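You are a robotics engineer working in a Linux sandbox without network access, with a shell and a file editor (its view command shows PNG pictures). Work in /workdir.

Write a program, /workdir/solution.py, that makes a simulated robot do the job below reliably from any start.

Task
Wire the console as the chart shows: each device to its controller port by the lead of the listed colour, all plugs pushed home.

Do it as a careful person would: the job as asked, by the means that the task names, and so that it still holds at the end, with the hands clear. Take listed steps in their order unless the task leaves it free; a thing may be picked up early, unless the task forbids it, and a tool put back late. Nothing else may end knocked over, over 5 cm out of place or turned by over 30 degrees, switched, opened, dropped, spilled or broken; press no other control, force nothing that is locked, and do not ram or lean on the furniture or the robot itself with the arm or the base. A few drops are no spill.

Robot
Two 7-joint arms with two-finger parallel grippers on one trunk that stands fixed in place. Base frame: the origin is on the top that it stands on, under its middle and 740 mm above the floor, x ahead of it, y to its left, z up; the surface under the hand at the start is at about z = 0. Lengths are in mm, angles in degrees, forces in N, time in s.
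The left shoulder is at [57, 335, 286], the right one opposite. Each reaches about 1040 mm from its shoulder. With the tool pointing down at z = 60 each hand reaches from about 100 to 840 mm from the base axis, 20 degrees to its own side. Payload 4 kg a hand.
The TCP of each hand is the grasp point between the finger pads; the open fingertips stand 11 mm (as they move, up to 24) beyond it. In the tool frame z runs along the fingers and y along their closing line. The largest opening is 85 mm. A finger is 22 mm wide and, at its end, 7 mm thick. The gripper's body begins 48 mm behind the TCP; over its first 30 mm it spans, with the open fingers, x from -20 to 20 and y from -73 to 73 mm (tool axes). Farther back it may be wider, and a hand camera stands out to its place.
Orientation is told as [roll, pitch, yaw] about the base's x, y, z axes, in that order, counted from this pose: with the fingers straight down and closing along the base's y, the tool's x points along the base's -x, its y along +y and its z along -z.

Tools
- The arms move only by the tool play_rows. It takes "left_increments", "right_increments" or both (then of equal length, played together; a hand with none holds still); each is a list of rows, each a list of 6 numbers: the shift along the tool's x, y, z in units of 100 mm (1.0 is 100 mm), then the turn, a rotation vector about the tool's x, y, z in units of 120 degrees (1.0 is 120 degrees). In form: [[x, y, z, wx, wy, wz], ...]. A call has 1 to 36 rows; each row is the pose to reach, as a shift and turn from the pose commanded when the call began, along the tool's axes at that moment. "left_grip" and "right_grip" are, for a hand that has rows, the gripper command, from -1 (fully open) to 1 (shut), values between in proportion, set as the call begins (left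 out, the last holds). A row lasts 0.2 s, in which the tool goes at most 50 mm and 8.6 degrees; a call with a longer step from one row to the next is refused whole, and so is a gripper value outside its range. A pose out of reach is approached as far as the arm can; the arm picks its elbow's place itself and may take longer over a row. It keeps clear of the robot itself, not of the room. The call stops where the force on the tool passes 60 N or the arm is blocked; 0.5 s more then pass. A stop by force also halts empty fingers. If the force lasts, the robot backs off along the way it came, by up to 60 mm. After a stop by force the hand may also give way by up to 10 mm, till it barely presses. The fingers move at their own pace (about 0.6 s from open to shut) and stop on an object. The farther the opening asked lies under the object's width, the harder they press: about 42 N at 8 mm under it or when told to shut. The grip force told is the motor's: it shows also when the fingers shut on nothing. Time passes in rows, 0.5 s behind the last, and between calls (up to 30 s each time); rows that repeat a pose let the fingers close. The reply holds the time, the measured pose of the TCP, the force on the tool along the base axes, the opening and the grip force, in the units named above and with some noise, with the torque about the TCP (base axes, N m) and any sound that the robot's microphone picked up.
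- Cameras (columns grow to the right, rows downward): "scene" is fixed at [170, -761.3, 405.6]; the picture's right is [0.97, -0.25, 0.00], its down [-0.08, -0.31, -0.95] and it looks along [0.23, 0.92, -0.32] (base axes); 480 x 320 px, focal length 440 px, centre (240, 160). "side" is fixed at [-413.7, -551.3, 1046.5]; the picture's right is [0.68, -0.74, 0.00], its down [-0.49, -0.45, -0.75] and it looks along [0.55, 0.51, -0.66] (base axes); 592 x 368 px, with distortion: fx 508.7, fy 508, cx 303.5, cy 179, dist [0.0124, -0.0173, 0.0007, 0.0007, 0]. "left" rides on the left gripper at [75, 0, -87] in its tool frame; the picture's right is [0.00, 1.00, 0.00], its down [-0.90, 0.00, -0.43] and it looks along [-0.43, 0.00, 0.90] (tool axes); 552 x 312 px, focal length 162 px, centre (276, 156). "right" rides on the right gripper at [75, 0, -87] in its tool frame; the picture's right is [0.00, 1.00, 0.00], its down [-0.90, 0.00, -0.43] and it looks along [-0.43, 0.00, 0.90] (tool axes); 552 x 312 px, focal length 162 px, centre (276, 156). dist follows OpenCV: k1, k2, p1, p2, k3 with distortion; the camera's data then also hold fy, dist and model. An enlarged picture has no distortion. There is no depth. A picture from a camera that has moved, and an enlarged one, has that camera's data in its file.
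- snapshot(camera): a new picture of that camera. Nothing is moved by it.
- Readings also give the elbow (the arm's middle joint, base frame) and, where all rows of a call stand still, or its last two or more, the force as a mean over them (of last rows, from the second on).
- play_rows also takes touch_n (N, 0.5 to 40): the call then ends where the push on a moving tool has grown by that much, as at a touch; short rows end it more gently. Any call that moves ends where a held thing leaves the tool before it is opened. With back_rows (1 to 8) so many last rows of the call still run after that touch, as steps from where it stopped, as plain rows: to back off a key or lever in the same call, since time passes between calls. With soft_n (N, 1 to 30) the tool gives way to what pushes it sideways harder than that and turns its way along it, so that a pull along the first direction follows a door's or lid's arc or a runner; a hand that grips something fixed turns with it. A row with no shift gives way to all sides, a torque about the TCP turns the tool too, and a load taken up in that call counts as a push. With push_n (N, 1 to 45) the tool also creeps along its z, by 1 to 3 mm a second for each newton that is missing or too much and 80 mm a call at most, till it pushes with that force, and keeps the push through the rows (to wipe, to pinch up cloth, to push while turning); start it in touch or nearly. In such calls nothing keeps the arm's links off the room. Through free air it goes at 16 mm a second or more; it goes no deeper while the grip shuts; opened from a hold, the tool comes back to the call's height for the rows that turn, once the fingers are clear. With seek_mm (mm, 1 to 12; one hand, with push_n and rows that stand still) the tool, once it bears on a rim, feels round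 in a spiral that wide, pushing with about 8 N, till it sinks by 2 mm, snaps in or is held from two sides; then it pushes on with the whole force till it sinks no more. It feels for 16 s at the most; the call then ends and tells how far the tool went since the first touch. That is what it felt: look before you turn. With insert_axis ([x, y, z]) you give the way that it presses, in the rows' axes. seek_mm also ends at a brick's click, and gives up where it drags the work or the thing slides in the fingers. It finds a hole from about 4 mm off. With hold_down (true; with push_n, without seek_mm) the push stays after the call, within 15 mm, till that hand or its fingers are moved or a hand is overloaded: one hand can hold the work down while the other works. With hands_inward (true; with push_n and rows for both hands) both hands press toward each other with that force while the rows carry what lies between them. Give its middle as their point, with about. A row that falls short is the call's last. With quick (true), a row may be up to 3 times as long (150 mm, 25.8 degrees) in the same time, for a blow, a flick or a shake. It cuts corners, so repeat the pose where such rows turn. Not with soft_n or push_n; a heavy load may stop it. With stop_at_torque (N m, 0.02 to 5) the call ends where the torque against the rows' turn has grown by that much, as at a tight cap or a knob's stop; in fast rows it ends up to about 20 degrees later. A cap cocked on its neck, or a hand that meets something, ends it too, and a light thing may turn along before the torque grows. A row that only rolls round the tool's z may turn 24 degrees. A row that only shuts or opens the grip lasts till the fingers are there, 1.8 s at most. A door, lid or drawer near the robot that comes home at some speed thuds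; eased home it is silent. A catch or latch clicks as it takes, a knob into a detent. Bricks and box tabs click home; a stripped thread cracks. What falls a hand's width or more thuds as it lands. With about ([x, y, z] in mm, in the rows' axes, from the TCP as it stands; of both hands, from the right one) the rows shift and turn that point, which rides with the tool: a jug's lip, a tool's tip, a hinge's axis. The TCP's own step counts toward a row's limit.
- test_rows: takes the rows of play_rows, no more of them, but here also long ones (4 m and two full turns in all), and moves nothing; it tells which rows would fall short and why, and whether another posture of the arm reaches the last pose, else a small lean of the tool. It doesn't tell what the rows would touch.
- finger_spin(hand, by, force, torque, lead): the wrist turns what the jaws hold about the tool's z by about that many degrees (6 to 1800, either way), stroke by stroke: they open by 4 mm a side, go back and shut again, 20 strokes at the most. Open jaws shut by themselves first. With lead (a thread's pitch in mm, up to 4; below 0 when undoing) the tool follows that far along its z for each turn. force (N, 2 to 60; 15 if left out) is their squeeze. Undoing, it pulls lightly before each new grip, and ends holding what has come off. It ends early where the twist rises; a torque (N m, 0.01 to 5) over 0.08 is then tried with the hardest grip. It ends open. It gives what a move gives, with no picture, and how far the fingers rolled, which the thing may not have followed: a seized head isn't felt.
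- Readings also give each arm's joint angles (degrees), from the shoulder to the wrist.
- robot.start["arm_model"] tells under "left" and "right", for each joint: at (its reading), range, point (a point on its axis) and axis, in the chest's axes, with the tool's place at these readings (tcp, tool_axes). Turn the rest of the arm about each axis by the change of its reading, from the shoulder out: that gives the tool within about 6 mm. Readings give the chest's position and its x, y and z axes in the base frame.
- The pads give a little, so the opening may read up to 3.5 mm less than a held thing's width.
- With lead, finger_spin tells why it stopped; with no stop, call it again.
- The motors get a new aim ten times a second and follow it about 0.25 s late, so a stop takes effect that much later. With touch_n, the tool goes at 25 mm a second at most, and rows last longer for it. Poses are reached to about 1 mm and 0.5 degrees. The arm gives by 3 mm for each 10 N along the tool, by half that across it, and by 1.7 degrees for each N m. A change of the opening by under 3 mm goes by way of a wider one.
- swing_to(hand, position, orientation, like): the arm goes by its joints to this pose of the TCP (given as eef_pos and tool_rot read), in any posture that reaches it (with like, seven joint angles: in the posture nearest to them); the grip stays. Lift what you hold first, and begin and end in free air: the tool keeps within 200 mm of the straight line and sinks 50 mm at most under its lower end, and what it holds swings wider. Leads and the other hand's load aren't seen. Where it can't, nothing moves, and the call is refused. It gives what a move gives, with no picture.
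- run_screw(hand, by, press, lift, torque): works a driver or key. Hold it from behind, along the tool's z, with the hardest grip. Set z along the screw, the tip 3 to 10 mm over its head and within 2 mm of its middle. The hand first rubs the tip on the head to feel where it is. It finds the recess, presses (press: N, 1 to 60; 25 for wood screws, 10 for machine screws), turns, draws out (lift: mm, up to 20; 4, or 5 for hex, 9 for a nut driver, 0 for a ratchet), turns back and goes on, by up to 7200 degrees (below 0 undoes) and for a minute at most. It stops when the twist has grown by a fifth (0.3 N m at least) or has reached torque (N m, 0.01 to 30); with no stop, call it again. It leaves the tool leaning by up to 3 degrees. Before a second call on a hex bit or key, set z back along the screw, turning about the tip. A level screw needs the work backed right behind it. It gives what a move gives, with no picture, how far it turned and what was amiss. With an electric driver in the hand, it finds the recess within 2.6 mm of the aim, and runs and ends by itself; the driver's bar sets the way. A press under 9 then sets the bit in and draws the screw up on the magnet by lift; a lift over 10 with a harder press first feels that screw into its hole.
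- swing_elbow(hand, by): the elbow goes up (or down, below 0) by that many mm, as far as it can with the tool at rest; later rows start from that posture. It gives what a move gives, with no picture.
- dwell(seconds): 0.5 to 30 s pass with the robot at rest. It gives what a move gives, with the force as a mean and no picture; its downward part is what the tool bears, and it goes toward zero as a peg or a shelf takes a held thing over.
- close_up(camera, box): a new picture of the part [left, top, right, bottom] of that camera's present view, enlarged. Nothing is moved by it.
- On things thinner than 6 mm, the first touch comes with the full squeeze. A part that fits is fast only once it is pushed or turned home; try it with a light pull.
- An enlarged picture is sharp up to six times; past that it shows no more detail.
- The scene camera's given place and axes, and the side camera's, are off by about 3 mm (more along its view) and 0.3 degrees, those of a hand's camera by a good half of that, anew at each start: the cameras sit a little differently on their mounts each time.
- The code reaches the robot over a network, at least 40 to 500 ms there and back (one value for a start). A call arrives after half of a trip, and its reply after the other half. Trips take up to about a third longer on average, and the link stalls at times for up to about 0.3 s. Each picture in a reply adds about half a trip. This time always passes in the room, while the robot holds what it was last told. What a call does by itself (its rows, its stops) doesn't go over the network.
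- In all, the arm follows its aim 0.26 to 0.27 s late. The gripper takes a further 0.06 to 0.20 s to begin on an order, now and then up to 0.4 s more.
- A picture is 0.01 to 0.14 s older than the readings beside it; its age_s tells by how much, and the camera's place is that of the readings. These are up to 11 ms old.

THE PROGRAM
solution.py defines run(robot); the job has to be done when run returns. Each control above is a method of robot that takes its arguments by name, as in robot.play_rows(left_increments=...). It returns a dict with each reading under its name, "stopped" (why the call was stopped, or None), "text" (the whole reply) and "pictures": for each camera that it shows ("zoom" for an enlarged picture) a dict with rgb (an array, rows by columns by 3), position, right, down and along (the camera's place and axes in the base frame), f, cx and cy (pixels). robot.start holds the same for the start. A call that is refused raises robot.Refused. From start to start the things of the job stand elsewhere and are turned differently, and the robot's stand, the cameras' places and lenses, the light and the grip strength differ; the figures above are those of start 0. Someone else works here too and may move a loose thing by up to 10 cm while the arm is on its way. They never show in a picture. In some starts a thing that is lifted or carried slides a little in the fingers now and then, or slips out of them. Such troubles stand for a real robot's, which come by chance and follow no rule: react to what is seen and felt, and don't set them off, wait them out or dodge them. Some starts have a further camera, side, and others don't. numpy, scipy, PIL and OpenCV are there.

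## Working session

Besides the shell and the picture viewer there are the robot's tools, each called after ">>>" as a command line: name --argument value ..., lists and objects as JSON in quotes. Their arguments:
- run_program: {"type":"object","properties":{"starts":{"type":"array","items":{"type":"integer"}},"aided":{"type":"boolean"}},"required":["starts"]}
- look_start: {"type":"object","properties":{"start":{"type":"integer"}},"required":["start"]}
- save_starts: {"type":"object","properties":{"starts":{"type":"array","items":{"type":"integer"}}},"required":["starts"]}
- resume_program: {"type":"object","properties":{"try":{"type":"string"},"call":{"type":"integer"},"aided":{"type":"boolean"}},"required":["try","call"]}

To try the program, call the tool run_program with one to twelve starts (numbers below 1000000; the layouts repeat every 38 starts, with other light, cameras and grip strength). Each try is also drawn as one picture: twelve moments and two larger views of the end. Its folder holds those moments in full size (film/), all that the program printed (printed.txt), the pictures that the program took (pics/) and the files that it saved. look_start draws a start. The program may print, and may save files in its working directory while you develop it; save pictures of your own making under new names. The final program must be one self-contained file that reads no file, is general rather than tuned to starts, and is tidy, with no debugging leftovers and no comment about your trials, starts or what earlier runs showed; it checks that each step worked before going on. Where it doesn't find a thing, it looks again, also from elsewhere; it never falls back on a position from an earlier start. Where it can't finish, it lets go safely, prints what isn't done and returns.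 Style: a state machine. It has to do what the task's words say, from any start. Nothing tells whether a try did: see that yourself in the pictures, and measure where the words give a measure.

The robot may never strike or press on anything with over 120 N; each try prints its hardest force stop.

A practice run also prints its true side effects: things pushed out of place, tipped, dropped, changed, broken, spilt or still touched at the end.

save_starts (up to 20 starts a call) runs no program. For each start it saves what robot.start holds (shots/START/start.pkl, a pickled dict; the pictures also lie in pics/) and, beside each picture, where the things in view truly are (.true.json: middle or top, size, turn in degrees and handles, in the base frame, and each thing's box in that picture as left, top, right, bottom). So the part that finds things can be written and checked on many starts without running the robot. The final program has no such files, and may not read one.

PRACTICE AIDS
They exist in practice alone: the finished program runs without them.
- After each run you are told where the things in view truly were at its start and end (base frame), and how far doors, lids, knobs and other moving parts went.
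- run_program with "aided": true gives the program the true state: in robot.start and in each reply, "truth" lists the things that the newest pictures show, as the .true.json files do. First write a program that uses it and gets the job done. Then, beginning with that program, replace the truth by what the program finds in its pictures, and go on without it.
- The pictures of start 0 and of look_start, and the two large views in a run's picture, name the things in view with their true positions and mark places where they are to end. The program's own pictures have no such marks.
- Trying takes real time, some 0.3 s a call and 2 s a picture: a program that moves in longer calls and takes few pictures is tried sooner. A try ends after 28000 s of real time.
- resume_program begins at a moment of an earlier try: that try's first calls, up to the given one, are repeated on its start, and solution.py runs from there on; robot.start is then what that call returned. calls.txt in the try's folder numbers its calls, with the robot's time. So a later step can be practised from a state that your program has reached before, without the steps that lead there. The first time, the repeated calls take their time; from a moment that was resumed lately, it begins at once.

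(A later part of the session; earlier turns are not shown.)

View /workdir/view/a.png

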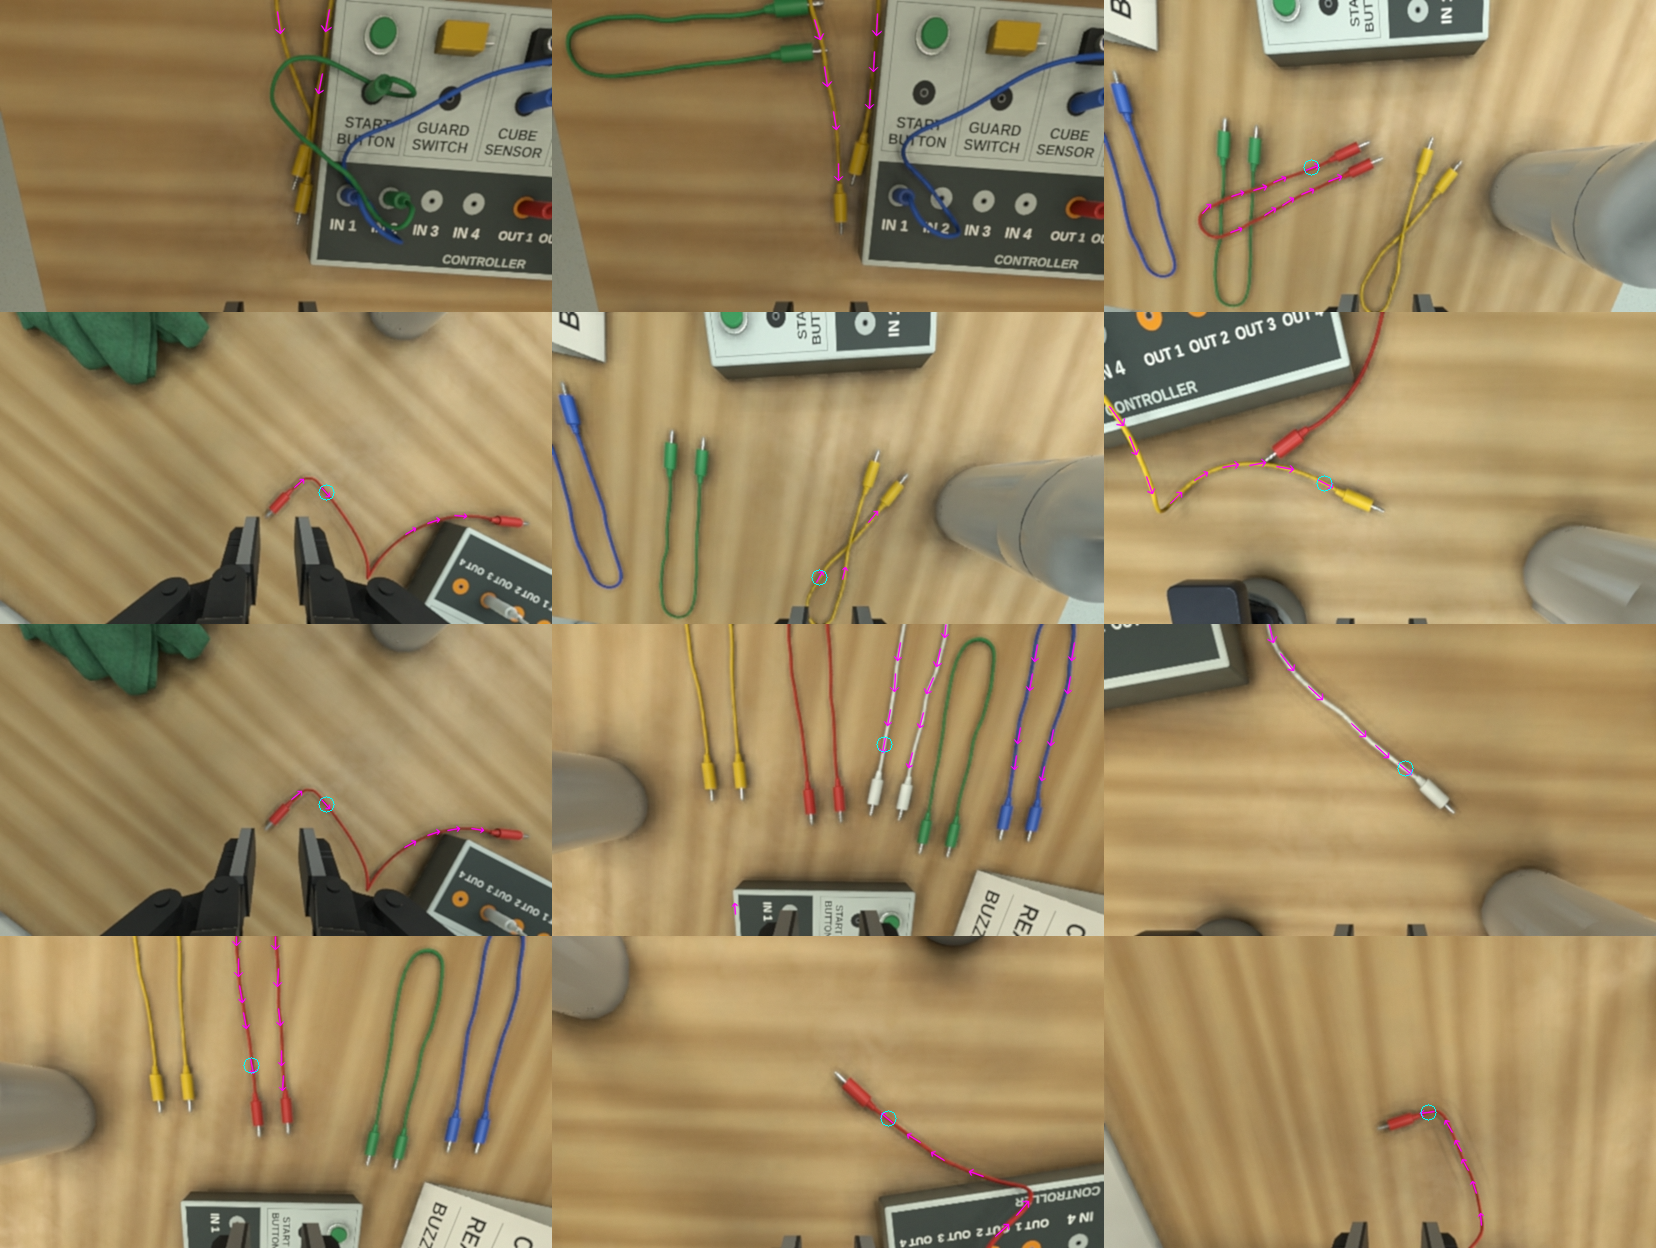

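```bash
cd /workdir/dev; wc -l src/*.py; cat src/h_job.py
```

```text
   382 src/a_core.py
   256 src/b_motion.py
   108 src/c_view.py
   101 src/d_console.py
   102 src/e_chart.py
   193 src/f_plugs.py
    26 src/f_table.py
   294 src/g_plan.py
   607 src/h_job.py
  2069 total


# ---------------------------------------------------------------- the job

class Job:
    """The state machine. Each state is a method that does one step, checks it and returns the next state."""
    PATIENCE, LAYINGS, SPRINGS = 30, 5, 7

    def __init__(self, robot):
        self.robot, self.room, self.table = robot, Room(), Table()
        self.hand = Hand(robot, "left", self.room)
        self.eye = Eye(robot, self.hand)
        self.planner = Planner(self.room, self.table, self.hand)
        self.leads, self.expected, self.raised = {}, {}, {}
        self.tried = {colour: [] for colour in COLOURS}
        self.delays, self.misses, self.springs = Counter(), Counter(), Counter()
        self.chart_view = self.view = self.colour = self.socket = self.hole = self.cord_way = None
        self.plugs = self.step = self.taken = self.laid = self.in_the_way = None
        self.direct = self.surveyed = self.choked = self.inspected = False
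        self.setbacks = self.pushes = self.sweeps = self.layings = self.presses = self.drift = 0

    def run(self):
        state = self.make_room
        while state:
            try:
                state = state()
            except Exception as setback:
                isinstance(setback, Setback) or __import__("traceback").print_exc(file=__import__("sys").stdout)  # dev
                print(f"Setback in '{state.__name__}': {setback}.")
                state = self.after_setback(state, setback)

    def after_setback(self, state, setback):
        self.setbacks += 1
        self.delays[self.colour] += 4 if state in (self.find_plug, self.approach, self.lay_down) else 1
        if state in (self.take, self.regrip) and self.step:
            self.planner.failed.append(self.step)
        if self.hand.load:
            gives_up = self.setbacks >= self.PATIENCE or state == self.lay_down and self.layings >= self.LAYINGS
            return self.let_fall if gives_up else self.lay_down
        if self.setbacks >= self.PATIENCE + 3:
            return self.report
        return self.shed if isinstance(setback, Snag) else self.withdraw

    def open_sockets(self, colour):
        return [name for name in self.leads[colour] if name not in self.room.standing]

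    @property
    def anchor(self):
        """Where the cord of the present lead is tied by a plug that is home."""
        names = [name for name in self.leads[self.colour] if name in self.room.standing]
        return self.room.seated(names[0]).at(TAIL) if names else None

    @property
    def depth(self):
        """How far the tip of the held plug's pin is under the deck."""
        return DECK - self.hand.load.plug.to_base(*self.hand.pose).at(TIP)[2]

    @property
    def far_way(self):
        """The way along the console that leads away from the loose leads."""
        return self.room.console.axes[:, 0]

    # ---- getting to know the place

    def make_room(self):
        """Raises both hands and draws the right arm back."""
        right = Hand(self.robot, "right", self.room)
        right.line(right.pose[0] * [1, 1, 0] + 430 * UP)
        right.swing(np.array([0, -30, 0, 100, 0, 95, right.joints[6]]))
        joints, own = right.arm.forward(right.joints)[2][0], self.hand.arm.shoulder
        self.room.posts += [(joints[0] * [1, 1, 0], joints[1], 55), (joints[1], joints[3], 55), (joints[3], joints[5], 55),
                            (joints[5], right.pose[0], 100), (own * [1, 1, 0], own, 50)]
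        self.hand.line(self.hand.pose[0] * [1, 1, 0] + 430 * UP, width=OPEN)
        return self.seek_console

    def seek_console(self):
        for x, y in ((330, 90), (300, -120), (350, 300), (230, 60)):
            view = self.eye.look([np.array([x, y, z]) for z in (560.0, 500.0)], around(np.array([x, y, 0.0]), 300))
            console, score = find_console(view, (x, y))
            if score > 0.5:
                self.room.console = fit_console([view], console)[0]
                self.eye.white = panel_colour(view, self.room.console)
                return self.seek_chart
        raise Setback("the console isn't found")

    def seek_chart(self):
        console = self.room.console
        behind = console.to_base(grid((-260, 0, 260), (130, 230), (0,)))
        points = np.vstack([behind, behind + console.axes[:, 1] * 110 + 200 * UP])
        for x, y, z in np.roll([(0, -50, 470), (-100, 0, 470), (80, -90, 450)], -self.setbacks, 0):
            view = self.eye.look([console.to_base([x, y, z]), console.to_base([x - 60, y, z + 30])], points)
            chart, score = find_chart(view, console)
            if score > 0.4:
                self.chart_view = self.eye.shoot(chart.to_base(on_card(*grid((-220, 220), (0, 245)).T)))
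                self.room.chart = chart = find_chart(self.chart_view, console)[0]
                self.room.wall = self.room.wall or Place(*chart.to_base([0, STAND_DEPTH + 35, 0])[:2], chart.yaw)
                return self.study_console
        raise Setback("the chart isn't found")

    def study_console(self):
        """Looks at the console from all sides: that tells how the camera sits. Reads the chart by its labels."""
        console = self.room.console
        rings = console.to_base(grid((-150, 0, 150), (-80, 55), (DECK,)))
        views, labels = [], {}
        for place, turned in (((120, -90, 270), 0), ((0, -20, 300), 0), ((0, -20, 300), 1), ((-190, -20, 250), 0)):
            places = [console.to_base(np.add(place, shift)) for shift in ((0, 0, 0), (-50, 0, 0), (-50, -30, 50))]
            views.append(self.eye.look(places, rings, -views[-1].axes[:, 0] if turned else None))
            if len(views) == 2:
                near = [self.eye.shoot(console.to_base(grid(xs, (-80, 30), (DECK,)))) for xs in ((-158, 5), (-32, 158))]
        self.room.console, self.eye.mount = fit_console(views, console, calibrate=True)
        self.eye.white = panel_colour(views[1], self.room.console)
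        for view in near:
            view.remount(self.eye.mount)
        for name, (x, _) in SOCKETS.items():
            labels[name] = label_words(near[x >= 0], self.room.console, name)
        rows = read_chart(self.chart_view, self.room.chart, labels)
        print("The chart says:", "; ".join(f"{device} to {port} by {colour}" for device, colour, port in rows))
        self.leads = {colour: sorted((device, port), key=SOCKETS.get) for device, colour, port in rows}
        return self.survey

    def survey(self):
        """Looks over the console and the table around it, and follows the console if it has been moved."""
        console = self.room.console
        points = console.to_base(grid((-250, 60, 370), (-240, -60, 100), (0,)))
        places = np.roll([(30, -70, 430), (-20, -20, 430), (0, 0, 480)], -self.setbacks, 0)
        view = self.eye.look(console.to_base(places), points)
        rough, score = find_console(view, (console.x, console.y))
        if score < 0.4:
            raise Setback("the console isn't seen")
        near = self.eye.shoot(rough.to_base(grid((-165, 165), (-70, 70), (DECK, 100))))
        for guess in (rough, console) if console.apart(rough) > 14 else (console,):
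            try:
                fitted = fit_console([near], guess)[0]
            except Setback:
                continue
            print("   console", round(score, 2), round(console.apart(rough)), round(console.apart(fitted), 1))  # dev
            if console.apart(fitted) > 3:
                self.room.console = fitted
            break
        self.table.note(view, self.room)
        return self.carry if self.hand.load else self.choose

    # ---- finding and taking a plug

    def choose(self):
        """Picks the next lead. The farthest go in first, so that no cord is drawn across a finished one."""
        if self.misses[self.colour] and self.in_the_way:
            print(f"Plugging the {self.in_the_way} lead anew, as its cord lies over {self.socket}.")
            self.colour, self.in_the_way = self.in_the_way, None
            self.socket, self.cord_way = self.leads[self.colour][0], self.far_way
            return self.regrip
        colours = [colour for colour in self.leads if self.open_sockets(colour)]
        if not colours:
            return self.inspect
        self.inspected = False
        self.colour = min(colours, key=lambda c: (self.delays[c] // 4, -sum(SOCKETS[name][0] for name in self.leads[c])))
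        return self.find_plug

    def lookouts(self):
        """Where to look for a plug, the likeliest first: (camera places, points to take in)."""
        console = self.room.console
        if self.colour in self.expected:
            spot = self.expected[self.colour] * [1, 1, 0]
            yield [spot + [x, 0, 330] for x in (0, 80, -80, 160)], around(spot, 140 if self.delays[self.colour] < 4 else 220)
        for x, y, half in ((-270, 0, (110, 290)), (-270, -170, (200, 160)), (-270, 190, (200, 160)),
                           (0, -40, (220, 190)), (-480, 0, (130, 290)), (300, -40, (170, 220))):
            points = console.to_base(grid((x - half[0], x, x + half[0]), (y - half[1], y, y + half[1]), (0,)))
            yield [console.to_base([x + dx, y + dy, 380]) for dx, dy in ((0, 0), (0, 80), (0, -80), (-90, 0))], points

    def find_plug(self):
        for places, points in self.lookouts():
            try:
                self.view = self.eye.look(places, points)
            except NoWay:
                continue
            self.table.note(self.eye.shoot(around(points[0], 2000)), self.room)
            self.table.note(self.view, self.room)
            found = find_plugs(self.view, self.room)
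            self.room.lying = [plug for plug in self.room.lying if not self.view.sees(plug.middle)] + sum(found.values(), [])
            self.plugs = found[self.colour][:len(self.open_sockets(self.colour))]
            for plug in self.plugs:
                if self.laid and np.linalg.norm(plug.middle - self.laid.middle) < 50:
                    self.drift = azimuth_of(plug.axis) - azimuth_of(self.laid.axis)
                    print("   drift", round((self.drift + 180) % 360 - 180))  # dev
            if self.plugs:
                return self.approach
        return self.start_over(f"no loose {self.colour} plug is found")

    def approach(self):
        """Goes to a plug: to take it for its socket if that can be, else to lay it down in a better place."""
        if self.anchor is not None and self.misses[self.colour] >= 2:
            return self.start_over(f"the second {self.colour} plug doesn't go in")
        steps = self.planner.direct(self.plugs, self.open_sockets(self.colour)[0], self.view, self.far_way)
        self.direct = bool(steps)
        print("   found", [(*np.round(self.room.console.to_own(p.middle)).tolist(), round((azimuth_of(p.axis) - self.room.console.yaw + 180) % 360 - 180)) for p in self.plugs])  # dev
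        if not steps and self.layings < self.LAYINGS:
            steps = self.planner.aside(self.plugs, self.view)
            if not steps or steps[0].cost > ANEW:
                reach = 280 if self.anchor is None else 80
                steps = best_of(steps + self.planner.pinches(self.plugs[0], self.colour, self.view, reach))
        if not steps and self.anchor is None and self.delays[self.colour] >= 4:
            self.room.lying = []
            steps = self.planner.aside(self.plugs, self.view)
        if not steps:
            return self.start_over(f"the hand has no room at the {self.colour} plug")
        self.go_to(steps)
        print(f"Taking {self.colour} at {np.round(self.room.console.to_own(self.step.plug.middle)[:2])} slant {angle_between(self.step.grip.axis, UP):.0f} cost {self.step.cost:.0f}", self.direct, 'CORD' * int(on_cord(self.step.grip)))  # dev
        return self.take

    def start_over(self, reason):
        """A lead whose second plug can't be had is drawn out of the way by its first one."""
        if self.anchor is None or self.setbacks >= self.PATIENCE:
            raise Setback(reason)
        print(f"Unplugging the lead, as {reason}.")
        self.setbacks += 1
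        self.misses[self.colour] = 0
        self.socket = next(name for name in self.leads[self.colour] if name in self.room.standing)
        self.cord_way = (self.expected[self.colour] - self.anchor) * [1, 1, 0]
        return self.regrip

    def go_to(self, steps):
        self.step = None
        try:
            self.step = steps[self.hand.travel([step.posture for step in steps])]
        except NoWay:
            self.planner.failed += steps[:6]
            raise

    def take(self):
        """Looks at the plug from near, and grips it if it still lies there."""
        hand, step, plug = self.hand, self.step, self.step.plug
        if not on_cord(step.grip):
            plug, score = fit_plug([self.eye.shoot(around(plug.middle, 40))], self.colour, plug, np.eye(3)[:2], [UP], 1.3)
            print("   near", round(score, 2), np.round(plug.middle - step.plug.middle, 1)[:2], np.round(angle_between(plug.axis, step.plug.axis)))  # dev
            if score < 0.6:
                raise Setback(f"the {self.colour} plug isn't where it was seen")
        position, axes = taking_pose(plug, step.grip)
        if not hand.line(position + DROP * UP, axes=axes, width=step.width, step=5, touch_n=8):
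            raise Setback("the hand was stopped on its way to the plug")
        on_cord(step.grip) and self.eye.shoot(around(plug.middle, 70))  # dev
        drift = (hand.pose[0] - position) * [1, 1, 0]
        hand.line(position - drift - 2 * on_cord(step.grip) * UP, touch_n=6, step=3)
        if hand.pose[0][2] - position[2] > 2.5:
            raise Setback("the fingers came down on something")
        self.close_on(plug.to_tool(*hand.pose), self.anchor)
        self.room.lying = [other for other in self.room.lying if np.linalg.norm(other.middle - plug.middle) > 12]
        self.expected[self.colour] = plug.middle
        hand.lift(LIFT)
        self.check_grip()
        if not self.direct:
            return self.lay_down
        return self.hoist if self.anchor is None else self.throw

    def close_on(self, plug, anchor):
        """Shuts the fingers on a plug that is at this place in the tool frame."""
        self.hand.grip(0)
        least, most = girths(self.step.grip)
        if not least < self.hand.width < most:
            raise Setback(f"the fingers closed to {self.hand.width:.0f} mm, not on a plug")
        self.hand.load = Load(Plug(plug.middle * [1, 0, 1], unit(plug.axis * [1, 0, 1])), anchor)
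        self.taken, self.laid, self.pushes, self.surveyed = self.step, None, 0, False

    def check_grip(self):
        if self.hand.width < girths(self.taken.grip)[0]:
            self.hand.load = None
            self.hand.grip(AJAR)
            self.expected[self.colour] = self.hand.pose[0]
< truncated lines 279-329 >
...idth)
        hand.load = None
        hand.lift(LIFT)
        self.laid = None if on_cord(grip) else self.step.plug
        self.expected[self.colour] = self.step.plug.middle
        self.tried[self.colour].append(self.step.plug.middle)
        if self.anchor is None and self.layings >= self.LAYINGS:
            self.layings = 0
            raise Setback(f"no good place is found for the {self.colour} plug")
        return self.choose if self.setbacks < self.PATIENCE else self.withdraw

    def let_fall(self):
        """Lowers the held plug as far as there is room, and lets go."""
        hand = self.hand
        position, axes = hand.pose
        hand.load = None
        self.expected[self.colour] = position
        hand.line(self.planner.free_run(position, axes, OPEN, -position[2] * UP, 15), step=12, touch_n=4)
        hand.grip(OPEN)
        return self.withdraw

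    def pass_through(self, points, grip, goal, pitch=PIN_DOWN):
        """Carries the held plug through the points, or near them, on the way to the goal posture."""
        for point in points:
            for shift in ((0, 0, 0), (0, 0, -50), (80, 0, -50)):
                with suppress(NoWay):
                    self.hand.travel(self.planner.passings(point + shift, grip, goal, pitch))
                    break
                print("   skipped", np.round(point + shift))  # dev
            self.check_grip()

    def land_other_plug(self, place, grip, goal, pitch=PIN_DOWN):
        """Lifts the lead by the held plug, so that the other one hangs, and sets that down at the place."""
        here, there = self.hand.pose[0] * [1, 1, 0], place * [1, 1, 0]
        self.hand.load.anchor = None
        self.pass_through([here + HANGING * UP, there + HANGING * UP, there + LANDING * UP], grip, goal, pitch)
        self.hand.load.anchor = there

    def pluggings(self, grip):
        steps = self.planner.from_here(self.planner.pluggings(self.socket, grip, self.cord_way), 0.5)
        if not steps:
            raise Setback(f"the hand has no room at {self.socket}")
        return steps

    def hoist(self):
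        """Lands the lead's other plug on bare table, where it can be taken once the held one is home."""
        self.room.lying = [plug for plug in self.room.lying if plug not in self.plugs]
        self.socket, other = self.planner.landing(self.colour, self.leads[self.colour], self.tried[self.colour])
        print("   landing", self.socket, np.round(self.room.console.to_own(other.middle)[:2]), round((azimuth_of(other.axis) - self.room.console.yaw + 180) % 360 - 180))  # dev
        self.expected[self.colour], self.cord_way, self.layings = other.middle, other.axis, 0
        self.tried[self.colour].append(other.middle)
        grip = self.hand.load.plug
        self.land_other_plug(other.at(TIP), grip, self.pluggings(grip)[0].posture)
        return self.carry

    def throw(self):
        """Takes the second plug over and beyond the first, so that the cord's loop falls clear of the open sockets."""
        self.socket, self.cord_way, grip = self.open_sockets(self.colour)[0], self.far_way, self.hand.load.plug
        middle = self.room.console.to_base([self.room.console.to_own(self.anchor)[0], 0, 0])
        if (self.hand.pose[0] - middle) @ self.far_way < 100:
            points = [middle + ahead * self.far_way + z * UP for ahead, z in ((0, 320), (190, 250), (200, 160))]
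            self.pass_through(points, grip, self.pluggings(grip)[0].posture)
        return self.carry

    def go_over_socket(self, grip):
        self.step = None
        self.go_to(self.pluggings(grip))
        print("   side", round(azimuth_of(self.room.console.axes.T @ self.step.axes[:, 0])), "cost", round(self.step.cost))  # dev

    def carry(self):
        """Brings the plug over its socket, and sees that the console is still there."""
        room = self.room
        self.go_over_socket(self.hand.load.plug)
        self.check_grip()
        view = self.eye.shoot(around(room.socket(self.socket), 80))
        rings = find_rings(view, room.console, [name for name in SOCKETS if name not in room.standing], 8)
        print("   rings", len(rings))  # dev
        if rings:
            in_place = np.median(np.linalg.norm(ring_errors(view, room.console, rings), axis=1)) < 2.5
        else:
            in_place = any(is_standing(view, room.seated(name), colour)
                           for name, colour in room.standing.items() if colour != "white")
        if in_place or self.surveyed:
            return self.gauge
        self.surveyed = True
        return self.survey

    # ---- plugging it in

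    def gauge(self):
        """Sees how the plug sits in the fingers: it may have lain aslant, or have slid."""
        hand, step = self.hand, self.step
        ends = np.array([TAIL - 8, TIP + 14])
        first = self.eye.shoot(hand.load.plug.to_base(*hand.pose).at(ends))
        hand.line(hand.aim[0] - 25 * UP, step=25)
        plug = hand.load.plug.to_base(*hand.pose)
        plug, score = fit_held([self.eye.shoot(plug.at(ends)), first], plug, *hand.pose)
        seen = plug.to_tool(*hand.pose)  # dev
        print("   gauge", round(score, 2), np.round(seen.at(TIP) - hand.load.plug.at(TIP), 1), round(angle_between(seen.axis, UP) - angle_between(hand.load.plug.axis, UP)))  # dev
        if score > 0.26:
            hand.load.plug = plug.to_tool(*hand.pose)
        elif self.pushes:
            raise Setback("it can't be seen how the plug sits in the fingers")
        if angle_between(hand.load.plug.axis, step.grip.axis) > 8:
            self.go_over_socket(hand.load.plug)
        else:
            step.position, step.axes = seated_pose(self.room.socket(self.socket), hand.load.plug, azimuth_of(step.axes[:, 0]))
        return self.lower

    def lower(self):
        """Brings the pin down to just over the socket."""
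        hand, step = self.hand, self.step
        if not (hand.line(step.position + 50 * UP, axes=step.axes, step=25)
                and hand.line(step.position + 21 * UP, step=5, touch_n=6)):
            hand.line(step.position + HOVER * UP, step=25)
            raise Setback("the hand was stopped on its way to the socket")
        self.sweeps = 0
        return self.aim

    def aim(self):
        """Lines the pin up with the hole as the camera sees it, and looks whether a cord is in the way."""
        hand, room, step = self.hand, self.room, self.step
        self.check_grip()
        view = self.eye.shoot(around(room.socket(self.socket), 13, (0, 25)))
        ring = find_rings(view, room.console, [self.socket], 5)
        socket, sideways = room.socket(self.socket), step.level_axes[1]
        self.hole = view.at_height(ring[self.socket], DECK) if ring else socket
        self.in_the_way = cord_over(view, self.hole, [colour for colour in self.leads if not self.open_sockets(colour)])
        error = socket - hand.load.plug.to_base(*hand.pose).at(TIP)
        step.position[:2] = (hand.aim[0] + error + (self.hole - socket) @ sideways * sideways)[:2]
        print("   ring", ring and np.round(step.level_axes @ (self.hole - socket), 1))  # dev
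        sweeps_due = 2 if is_covered(view, self.hole) else 1 if self.pushes or not ring else 0
        return self.sweep if self.sweeps < sweeps_due else self.feel

    def sweep(self):
        """Pushes any cord off the socket with the pin, farther each time."""
        hand, step = self.hand, self.step
        forward, sideways = step.level_axes
        level = step.position + (TIP - FACE) * UP
        start = (-7 if self.sweeps else 7) * forward
        hand.line(level + start + 7 * UP, axes=step.axes, step=10)
        hand.line(level + start - 3 * UP, touch_n=3, step=2)
        level[2] = min(hand.pose[0][2], level[2] + 1.5) + 0.7
        hand.line(level + start)
        goals, reach = [], 18 + 14 * min(self.sweeps + self.pushes, 3)
        for way in (-unit(start), sideways, -sideways, unit(start)):
            goals += [self.planner.free_run(level, step.axes, 2 * RADIUS, reach * way, 1.5)] * 2 + [level]
        hand.line(*goals, step=15, touch_n=8)
        print("   swept", bool(hand.reply["stopped"]))  # dev
        hand.line(hand.aim[0] + 7 * UP, *[step.position + 21 * UP] * 2, axes=step.axes)
        self.sweeps += 1
        return self.aim

    def feel(self):
        """Sets the pin down, lets it slip into the hole, and feels round for the hole if it doesn't; all lightly."""
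        hand, step = self.hand, self.step
        hand.line(*[step.position + 18 * UP] * 2, axes=step.axes, step=10)
        if hand.line(step.position + 1 * UP, step=2, touch_n=3) or self.depth < -3:
            print("   feel", round(self.depth, 1), "MISSED")  # dev
            return self.draw_back
        print("   feel", round(self.depth, 1))  # dev
        for force, options in ((6, {}), (4, {"seek_mm": 5 + 2 * self.pushes})):
            if self.depth < IN_HOLE:
                hand.thrust(force, **options)
                print("   thrust", force, round(self.depth, 1), np.round(step.level_axes @ (hand.pose[0] - step.position), 1))  # dev
        self.choked = False
        return self.push if self.depth >= IN_HOLE else self.draw_back

    def push(self):
        """Pushes the plug home. It has to be heard to snap in, and not to spring back, as it does off a cord."""
        hand = self.hand
        hand.thrust(PUSH)
        snapped, depth, tips = hand.heard("snap"), self.depth, hand.lowest
        self.eye.shoot(around(self.hole, 20, (0, 42)))  # dev
        hand.thrust(1)
        print("   depth", round(depth, 1), "tips", round(tips - DECK, 1), "spring", round(depth - self.depth, 1), snapped, "LATE" * hand.heard("snap"), "POP" * hand.heard("pop"))  # dev
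        if hand.heard("pop") or not (snapped or hand.heard("snap")):
            return self.choke_up if tips < DECK + 4 and not self.choked else self.draw_back
        self.room.standing[self.socket] = self.colour
        if depth - self.depth > SPRING:
            self.springs[self.socket] += 1
            print(f"A cord is pinched at {self.socket}.")
            if self.springs[self.socket] < self.SPRINGS:
                return self.draw_back
        print(f"The {self.colour} plug is home in {self.socket}.")
        return self.let_go

    def choke_up(self):
        """Takes a half-inserted plug higher up, as the fingertips stand on the deck or on a cord."""
        hand = self.hand
        self.choked = True
        hand.grip(self.step.width)
        hand.line(hand.aim[0] + (DECK + 13 - hand.lowest) * UP, step=3)
        hand.grip(0)
        self.check_grip()
        hand.load.plug = Plug(self.hole + (FACE + 5) * UP, -UP).to_tool(*hand.pose)
        print("   choked")  # dev
        return self.push

    def draw_back(self):
        """Lifts a plug that didn't go home, for another attempt: first as before, then from other sides."""
        self.depth < IN_HOLE and self.eye.shoot(around(self.room.socket(self.socket), 25, (0, 45)))  # dev
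        self.pushes += 1
        self.lift_out()
        if self.pushes == 1:
            return self.gauge
        self.planner.spurned.append((self.socket, self.step.level_axes[0]))
        if self.pushes < 4:
            return self.carry
        self.misses[self.colour] += 1
        raise Setback(f"the plug didn't go home in {self.socket}")

    def press(self):
        """Pushes a plug home that has come up in its socket."""
        self.hand.thrust(PUSH)
        self.hand.thrust(1)
        return self.let_go

    def let_go(self):
        hand = self.hand
        hand.load = None
        self.layings = self.drift = self.misses[self.colour] = 0
        hand.grip(self.step.width)
        hand.line(hand.aim[0] - BACK * hand.aim[1][:, 2], step=15)
        hand.lift(LIFT)
        if self.open_sockets(self.colour):
            return self.find_plug
        self.delays.clear()
        return self.survey

    # ---- the end

    def inspect(self):
        """Looks at the console from three sides: each plug has to stand in its socket, all the way down."""
        room, views = self.room, []
        points = room.console.to_base(grid((-160, 0, 160), (-55, 55), (DECK, 95)))
        for place in ((-260, -60, 260), (0, -230, 260), (200, -100, 280)):
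            shifts = ((0, 0, 0), (-50, 40, 30), (0, 80, 60), (0, 0, 120))
            with suppress(NoWay):
                views.append(self.eye.look([room.console.to_base(np.add(place, shift)) for shift in shifts], points))
        if len(views) < 2:
            raise Setback("the console can't be seen from two sides")
        heights = {name: standing_height(views, room.seated(name), colour) for name, colour in room.standing.items()}
        print("   heights", list(heights.values()))  # dev
        self.raised = {name: height for name, height in heights.items() if height and height > 3}
        self.inspected = True
        if None in heights.values():
            room.standing = {name: colour for name, colour in room.standing.items() if heights[name] is not None}
            raise Setback("a plug has come out of its socket")
        if self.raised and self.presses < 3:
            self.presses += 1
            self.socket = list(self.raised)[self.presses % len(self.raised)]
            self.colour, self.cord_way = room.standing[self.socket], self.far_way
            return self.regrip
        return self.report

    def shed(self):
        """Works a cord off the empty hand: lifts it gently, turned this way and that, until nothing holds it back."""
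        hand = self.hand
        position, axes = hand.pose
        for roll in (0, 90, -90):
            turned = axes @ Rotation.from_euler("z", roll, degrees=True).as_matrix()
            hand.line(position, axes=turned, width=OPEN, touch_n=4)
            if hand.line(hand.arm.lifted(position, turned, max(420 - position[2], 60)), step=5, touch_n=4):
                break
        return self.withdraw

    def withdraw(self):
        """Opens the hand and lifts it clear after a setback."""
        hand = self.hand
        if hand.pose[0][2] < 150:
            hand.line(hand.pose[0], width=max(hand.width, AJAR + 2))
            hand.lift(LIFT, step=15)
        if self.setbacks >= self.PATIENCE:
            return self.report
        return self.survey if self.leads else self.seek_console

    def report(self):
        undone = [f"the {colour} lead isn't in {name}" for colour in self.leads for name in self.open_sockets(colour)]
        undone += [f"the plug in {name} isn't pushed home" for name in self.room.standing
                   if name in self.raised or self.springs[name] >= self.SPRINGS]
        if not self.leads:
            undone.append("the chart hasn't been read, so nothing is wired")
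        elif not self.inspected:
            undone.append("the plugs haven't had their last check")
        print("Not done: " + "; ".join(undone) if undone else "The console is wired as the chart shows.")


def run(robot):
    Job(robot).run()
```

```bash
cd /workdir/dev; cat src/f_plugs.py; cat t_x.py
```

```text
# ---------------------------------------------------------------- the plugs

# Points on and around a plug's outline: along its axis, across it, and the weight of its colour there.
OUTLINE = np.vstack([np.c_[points, np.full(len(points), weight / len(points))] for weight, points in (
    (0.40, grid((-12, -7, -2.5, 2, 7), (-5.2, 0, 5.2))),
    (0.20, grid((FACE - 1.3,), (-4.5, -2, 2, 4.5))),
    (0.15, grid((REAR + 1.3,), (-5, 5))),
    (0.25, np.vstack([grid((-19, -21.5, -24), (-1.4, 1.4)), grid((-28, -31), (0,))])),
    (-0.40, grid((-12, -7, -2.5, 2, 7), (-7.8, 7.8))),
    (-0.25, grid((FACE + 1.3, FACE + 4), (-4.7, 4.7))),
    (-0.15, grid((FACE + 3, 19, 29, 33), (0,))),
    (-0.20, grid((REAR - 1.5, -23), (-5.8, 5.8))))])


# The edges of a plug: along its axis, out from it, the angle round it from the side that faces the camera,
# the edge's normal (along and out), and its weight. Angles over 90 are the far rims of the body's ends.
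EDGES = np.vstack([np.c_[points, np.full(len(points), weight / len(points))] for weight, points in (
    (0.18, grid((FACE - 0.1,), (6.2,), np.linspace(-66, 66, 7), (1,), (0,))),
    (0.08, grid((FACE - 0.1,), (6.2,), (-150, -128, 128, 150), (1,), (0,))),
    (0.18, grid((REAR + 0.1,), (6.2,), np.linspace(-66, 66, 7), (-1,), (0,))),
    (0.10, grid((REAR + 0.1,), (6.2,), (-134, -120, 120, 134), (-1,), (0,))),
    (0.08, grid((19, 22.5), (1.75,), (-90, 90), (0,), (1,))),
    (0.20, grid((TIP - 0.1,), (0.6,), (-90, 0, 90), (1,), (0,))),
    (0.06, grid((-23,), (3.0,), (-90, 90), (0,), (1,))),
    (0.12, grid((TAIL,), (2.6,), (-60, 0, 60), (-1,), (0,))))])


def plug_scores(view, colour, middles, axes):
    """How well plugs in these poses match the picture (1 at best)."""
    sight = unit(middles - view.position)
    side = unit(np.cross(axes, sight))
    cosine = np.abs((axes * sight).sum(-1, keepdims=True))
    along, across, weight = OUTLINE.T
    end = np.sign(along) * (np.minimum(np.abs(along - FACE), np.abs(along - REAR)) < 4.5)
    bulge = end * np.sqrt(np.maximum(RADIUS ** 2 - across ** 2, 0)) * cosine / np.sqrt(1.05 - cosine ** 2)
    points = middles[:, None] + (along + bulge)[..., None] * axes[:, None] + across[:, None] * side[:, None]
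    pixels = view.project(points)
    return np.where(view.holds(pixels), lookup(view.colours[colour], pixels), 0.5) @ weight


def fit_plug(views, colour, plug, moves, turns, span=1.0):
    """The best pose near the given one, and its score. It may shift along the moves and turn about the turns."""
    ways = len(moves) + len(turns)
    steps = grid(*[np.arange(-2, 3) if ways < 5 else (-1, 0, 1)] * ways)
    for size in span * np.array([2.0, 2.0, 1.5, 1.0, 1.0, 0.6, 0.4, 0.25]):
        middles = plug.middle + size * steps[:, :len(moves)] @ np.reshape(moves, (-1, 3))
        axes = unit(plug.axis + np.cross(size * 0.06 * steps[:, len(moves):] @ np.reshape(turns, (-1, 3)), plug.axis))
        scores = np.mean([plug_scores(view, colour, middles, axes) for view in views], 0)
        best = scores > scores.max() - 0.003
        plug = Plug(middles[best].mean(0), unit(axes[best].mean(0)))
    return plug, float(scores.max())


def edge_scores(views, middles, axes, reach):
    """How well the edges of plugs in these poses lie within reach of edges in the picture (0.5 is very well).

    Further views show the same plug at the same place of the picture; only the edges that all have count.
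    """
    eye = views[0].position
    side = unit(np.cross(axes, middles - eye))
    own_axes = np.stack([axes, np.cross(axes, side), side], 1)
    along, out, angle, normal_along, normal_out, weight = EDGES.T
    hidden = normal_along * (((eye - middles) * axes).sum(1, keepdims=True) - along) < 0
    radial = heading(angle)[:, [2, 0, 1]] * np.where(hidden & (np.abs(angle) > 90), -1, 1)[..., None]
    points = middles[:, None] + (out[:, None] * radial + np.outer(along, [1, 0, 0])) @ own_axes
    normals = (normal_out[:, None] * radial + np.outer(normal_along, [1, 0, 0])) @ own_axes
    pixels = views[0].project(points + np.multiply.outer(reach * np.array([-3, -1, 1, 3]), normals))
    contrasts = np.linalg.norm(np.diff([lookup(view.tones, pixels) for view in views], axis=1), axis=-1)
    return (contrasts[:, 1] / (contrasts.sum(1) + 0.12)).min(0) @ weight


def fit_held(views, plug, position, axes):
    """The pose of a plug between the pads of a hand in this pose, where it may have slid and turned; and its score.

    Its distance from the camera shows poorly, so it is taken to pass near the same spot of the pads as before.
    """
    hinge, sight = axes[:, 1], unit(plug.middle - views[0].position)
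    pivot = plug.at((position + (FINGERTIP - BITE) * axes[:, 2] - plug.middle) @ plug.axis)
    moves = np.array([np.cross(hinge, sight), sight, hinge])
    coarse = grid(np.arange(-12, 12.1, 0.5), np.arange(-6, 7, 3), (-0.5, 0, 0.5), (-3, 0, 3))
    fine = grid(*[np.arange(-2, 3)] * 4) * [0.3, 1.2, 0.25, 1.2]
    fits = []
    for best in np.outer(np.arange(-54, 64, 9), [0, 0, 0, 1]):
        for changes, reach in ((coarse, 0.5), (fine, 0.3), (fine / 2, 0.25), (fine / 4, 0.25)):
            tries = best + changes
            turn = np.radians(tries[:, 3:])
            plugs = Plug(plug.middle + tries[:, :3] @ moves,
                         plug.axis * np.cos(turn) + np.cross(hinge, plug.axis) * np.sin(turn))
            astray = np.cross(plugs.middle - pivot, plugs.axis) @ hinge
            scores = (edge_scores(views, plugs.middle, plugs.axis, reach)
                      - 0.04 * astray ** 2 / (astray ** 2 + 6) - 0.02 * turn[:, 0] ** 2 / (turn[:, 0] ** 2 + 0.02))
            best = tries[scores.argmax()]
        fits.append((plugs[scores.argmax()], float(scores.max())))
    return max(fits, key=lambda fit: fit[1])


def is_standing(view, plug, colour):
    """Whether the picture shows a plug's body where it stands when it is home."""
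    parts = plug.at(FACE - np.array([[2, 4, 6], [14, 18, 22]]))
    return view.holds(view.project(parts)).all() and view.sample(view.colours[colour], parts).mean(1).min() > 0.3


def standing_height(views, plug, colour):
    """How far above this pose a plug is seen to stand in its socket, or None if the socket is empty."""
    if not any(is_standing(view, plug, colour) for view in views):
        return None
    shifts = grid((-1, 0, 1), (-1, 0, 1), np.arange(-2, 14))
    middles, axes = plug.middle + shifts, np.tile(plug.axis, (len(shifts), 1))
    scores = np.mean([edge_scores([view], middles, axes, 0.8) + 0.3 * plug_scores(view, colour, middles, axes)
                      for view in views], 0)
    return shifts[(scores - 0.03 * (shifts[:, 2] > 3)).argmax(), 2]


def in_plain_sight(view, room, points):
    """Whether nothing known stands between the camera and each point."""
    sight = points[:, None] + np.linspace(0, 0.9, 30)[:, None] ** 2 * (view.position - points)[:, None]
    balls = room.fixed_balls()
    past = segment_distance(balls[:, :3], points[:, None], view.position) - balls[:, 3]
    return (view.sees(points) & (past.min(1) > 0)
            & (np.minimum(room.to_ground(sight), room.to_things(sight)).min(1) > 0))


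def find_plugs(view, room):
    """For each colour, the plugs that lie on the table or the console, the clearest first."""
    cell = 1.5
    radius = np.linalg.norm(sheet(*[np.arange(-15, 15.1, cell)] * 2, 0), axis=-1)
    core, around = radius < 5.5, (radius > 9) & (radius < 15)
    kernel = (core / core.sum() - around / around.sum()).astype(np.float32)
    tries = grid(np.arange(-12, 13, 3), (-1.5, 0, 1.5), np.arange(0, 360, 15))
    axes = heading(tries[:, 2])
    shifts = tries[:, :1] * axes + tries[:, 1:2] * np.cross(UP, axes)
    found = []
    for ground, (length, width) in ((0.0, (650, 450)), (DECK, CONSOLE_HALF + 15)):
        plane = room.console.to_base(sheet(np.arange(-length, length, cell), np.arange(-width, width, cell), ground + RADIUS))
        pixels, seen = view.project(plane), view.sees(plane)
        for colour in COLOURS:
            if colour == "white" and ground:
                continue
            blobs = cv2.filter2D(lookup(view.colours[colour], pixels) * seen, -1, kernel)
            peaks = (blobs > 0.36) & (blobs == cv2.dilate(blobs, np.ones((11, 11))))
            spots = plane[peaks][np.argsort(-blobs[peaks])]
            for spot in spots[(room.ground(spots) == ground) & in_plain_sight(view, room, spots)][:15]:
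                scores = plug_scores(view, colour, spot + shifts, axes)
                if scores.max() > 0.4:
                    guess = Plug(spot + shifts[scores.argmax()], axes[scores.argmax()])
                    found.append((colour, *fit_plug([view], colour, guess, np.eye(3)[:2], [UP], 0.6)))
    plugs = {colour: [] for colour in COLOURS}
    for colour, plug, score in sorted(found, key=lambda entry: -entry[2]):
        others = [other.at(np.array([-32.0, -20, -8, 4])) for other in plugs[colour]]
        apart = [segment_distance(other, view.position, plug.middle).min() for other in others]
        if (score > (0.7 if colour == "white" else 0.6) and min(apart, default=99) > 9
                and in_plain_sight(view, room, plug.middle[None])[0]):
            plugs[colour].append(plug)
    return plugs


def bare_cords(view, room, plug, colour, reach):
    """Places within reach of a lying plug where its cord lies alone, each as a plug that is PINCH ahead of it."""
    points = plug.middle + grid(*[np.arange(-reach, reach, 2)] * 2, (0,))
    points[:, 2] = room.ground(points) + 2
    own, distances = view.colours[colour], np.linalg.norm(points - plug.middle, axis=1)
    points = points[(view.sample(own, points) > 0.6) & (distances > 36) & (distances < reach)
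                    & ~(room.on_console(points, 10) & (colour == "white"))]
    if not len(points):
        return []
    points, ways = points[in_plain_sight(view, room, points)], heading(np.arange(0, 180, 10))
    lines = points[:, None, None] + ways[:, None] * np.arange(-12, 13, 4)[:, None]
    beside = lines + np.multiply.outer([-7, 7], np.cross(UP, ways))[:, None, :, None]
    scores = view.sample(own, lines).mean(2) - np.maximum(view.sample(own, beside), clutter(view, room, beside)).max((0, 3))
    found = []
    for k in np.argsort(-scores.max(1)):
        if scores[k].max() > 0.45 and all(np.linalg.norm(points[k] - other.at(-PINCH)) > 25 for other in found):
            way = ways[scores[k].argmax()]
            way = way * np.copysign(1, way @ (plug.middle - points[k]))
            found.append(Plug(points[k] + (RADIUS - 2) * UP + PINCH * way, way))
    return found


def cord_over(view, hole, colours):
    """Which of these colours of lead, if any, is seen low over a socket."""
    points = around(hole, 6, (2, 6, 10, 14))
    shares = {colour: view.sample(view.colours[colour], points).mean() for colour in colours if colour != "white"}
    print("   over", {c: round(float(v), 2) for c, v in shares.items() if v > 0.02})  # dev
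    return max((colour for colour in shares if shares[colour] > 0.08), key=shares.get, default=None)


def clutter(view, room, points):
    """How far each point on the ground is covered by a lead, as the picture shows it."""
    painted = np.max([view.sample(view.colours[name], points) for name in COLOURS if name != "white"], 0)
    white = view.sample(view.colours["white"], points) * ~room.on_console(points, 10)
    return np.maximum(painted, white) * view.sees(points)
from t_det import *
I=[]
for p in ['017_start1/0336_approach','017_start1/0260_approach']+[f[8:] for f in sorted(glob.glob('/tmp/st/017_start22/*appr*'))][2:7]+[f[8:] for f in sorted(glob.glob('/tmp/st/015_start6/*appr*'))][:5]:
    j,f=mk(p); t=time.process_time()
    C=bare_cords(j.view,j.room,j.plugs[0],j.colour,280); t1=time.process_time()-t
    S=j.planner.pinches(j.plugs[0],j.colour,j.view,280)
    print(p,j.colour,len(C),round(t1,1),len(S),round(time.process_time()-t,1),S and round(S[0].cost))
    im=u8(j.view.rgb).copy()
    for c in C:
        a,b=j.view.project(c.at(np.array([-PINCH-8,-PINCH+8]))-4.5*UP); cv2.arrowedLine(im,tuple(np.int32(a)),tuple(np.int32(b)),(255,0,255),1,16,0,0.3)
    if S: cv2.circle(im,tuple(np.int32(j.view.project(S[0].plug.at(-PINCH)))),8,(0,255,255),1)
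    I.append(im)
mont(I,3,'/workdir/view/a.png',None)
```

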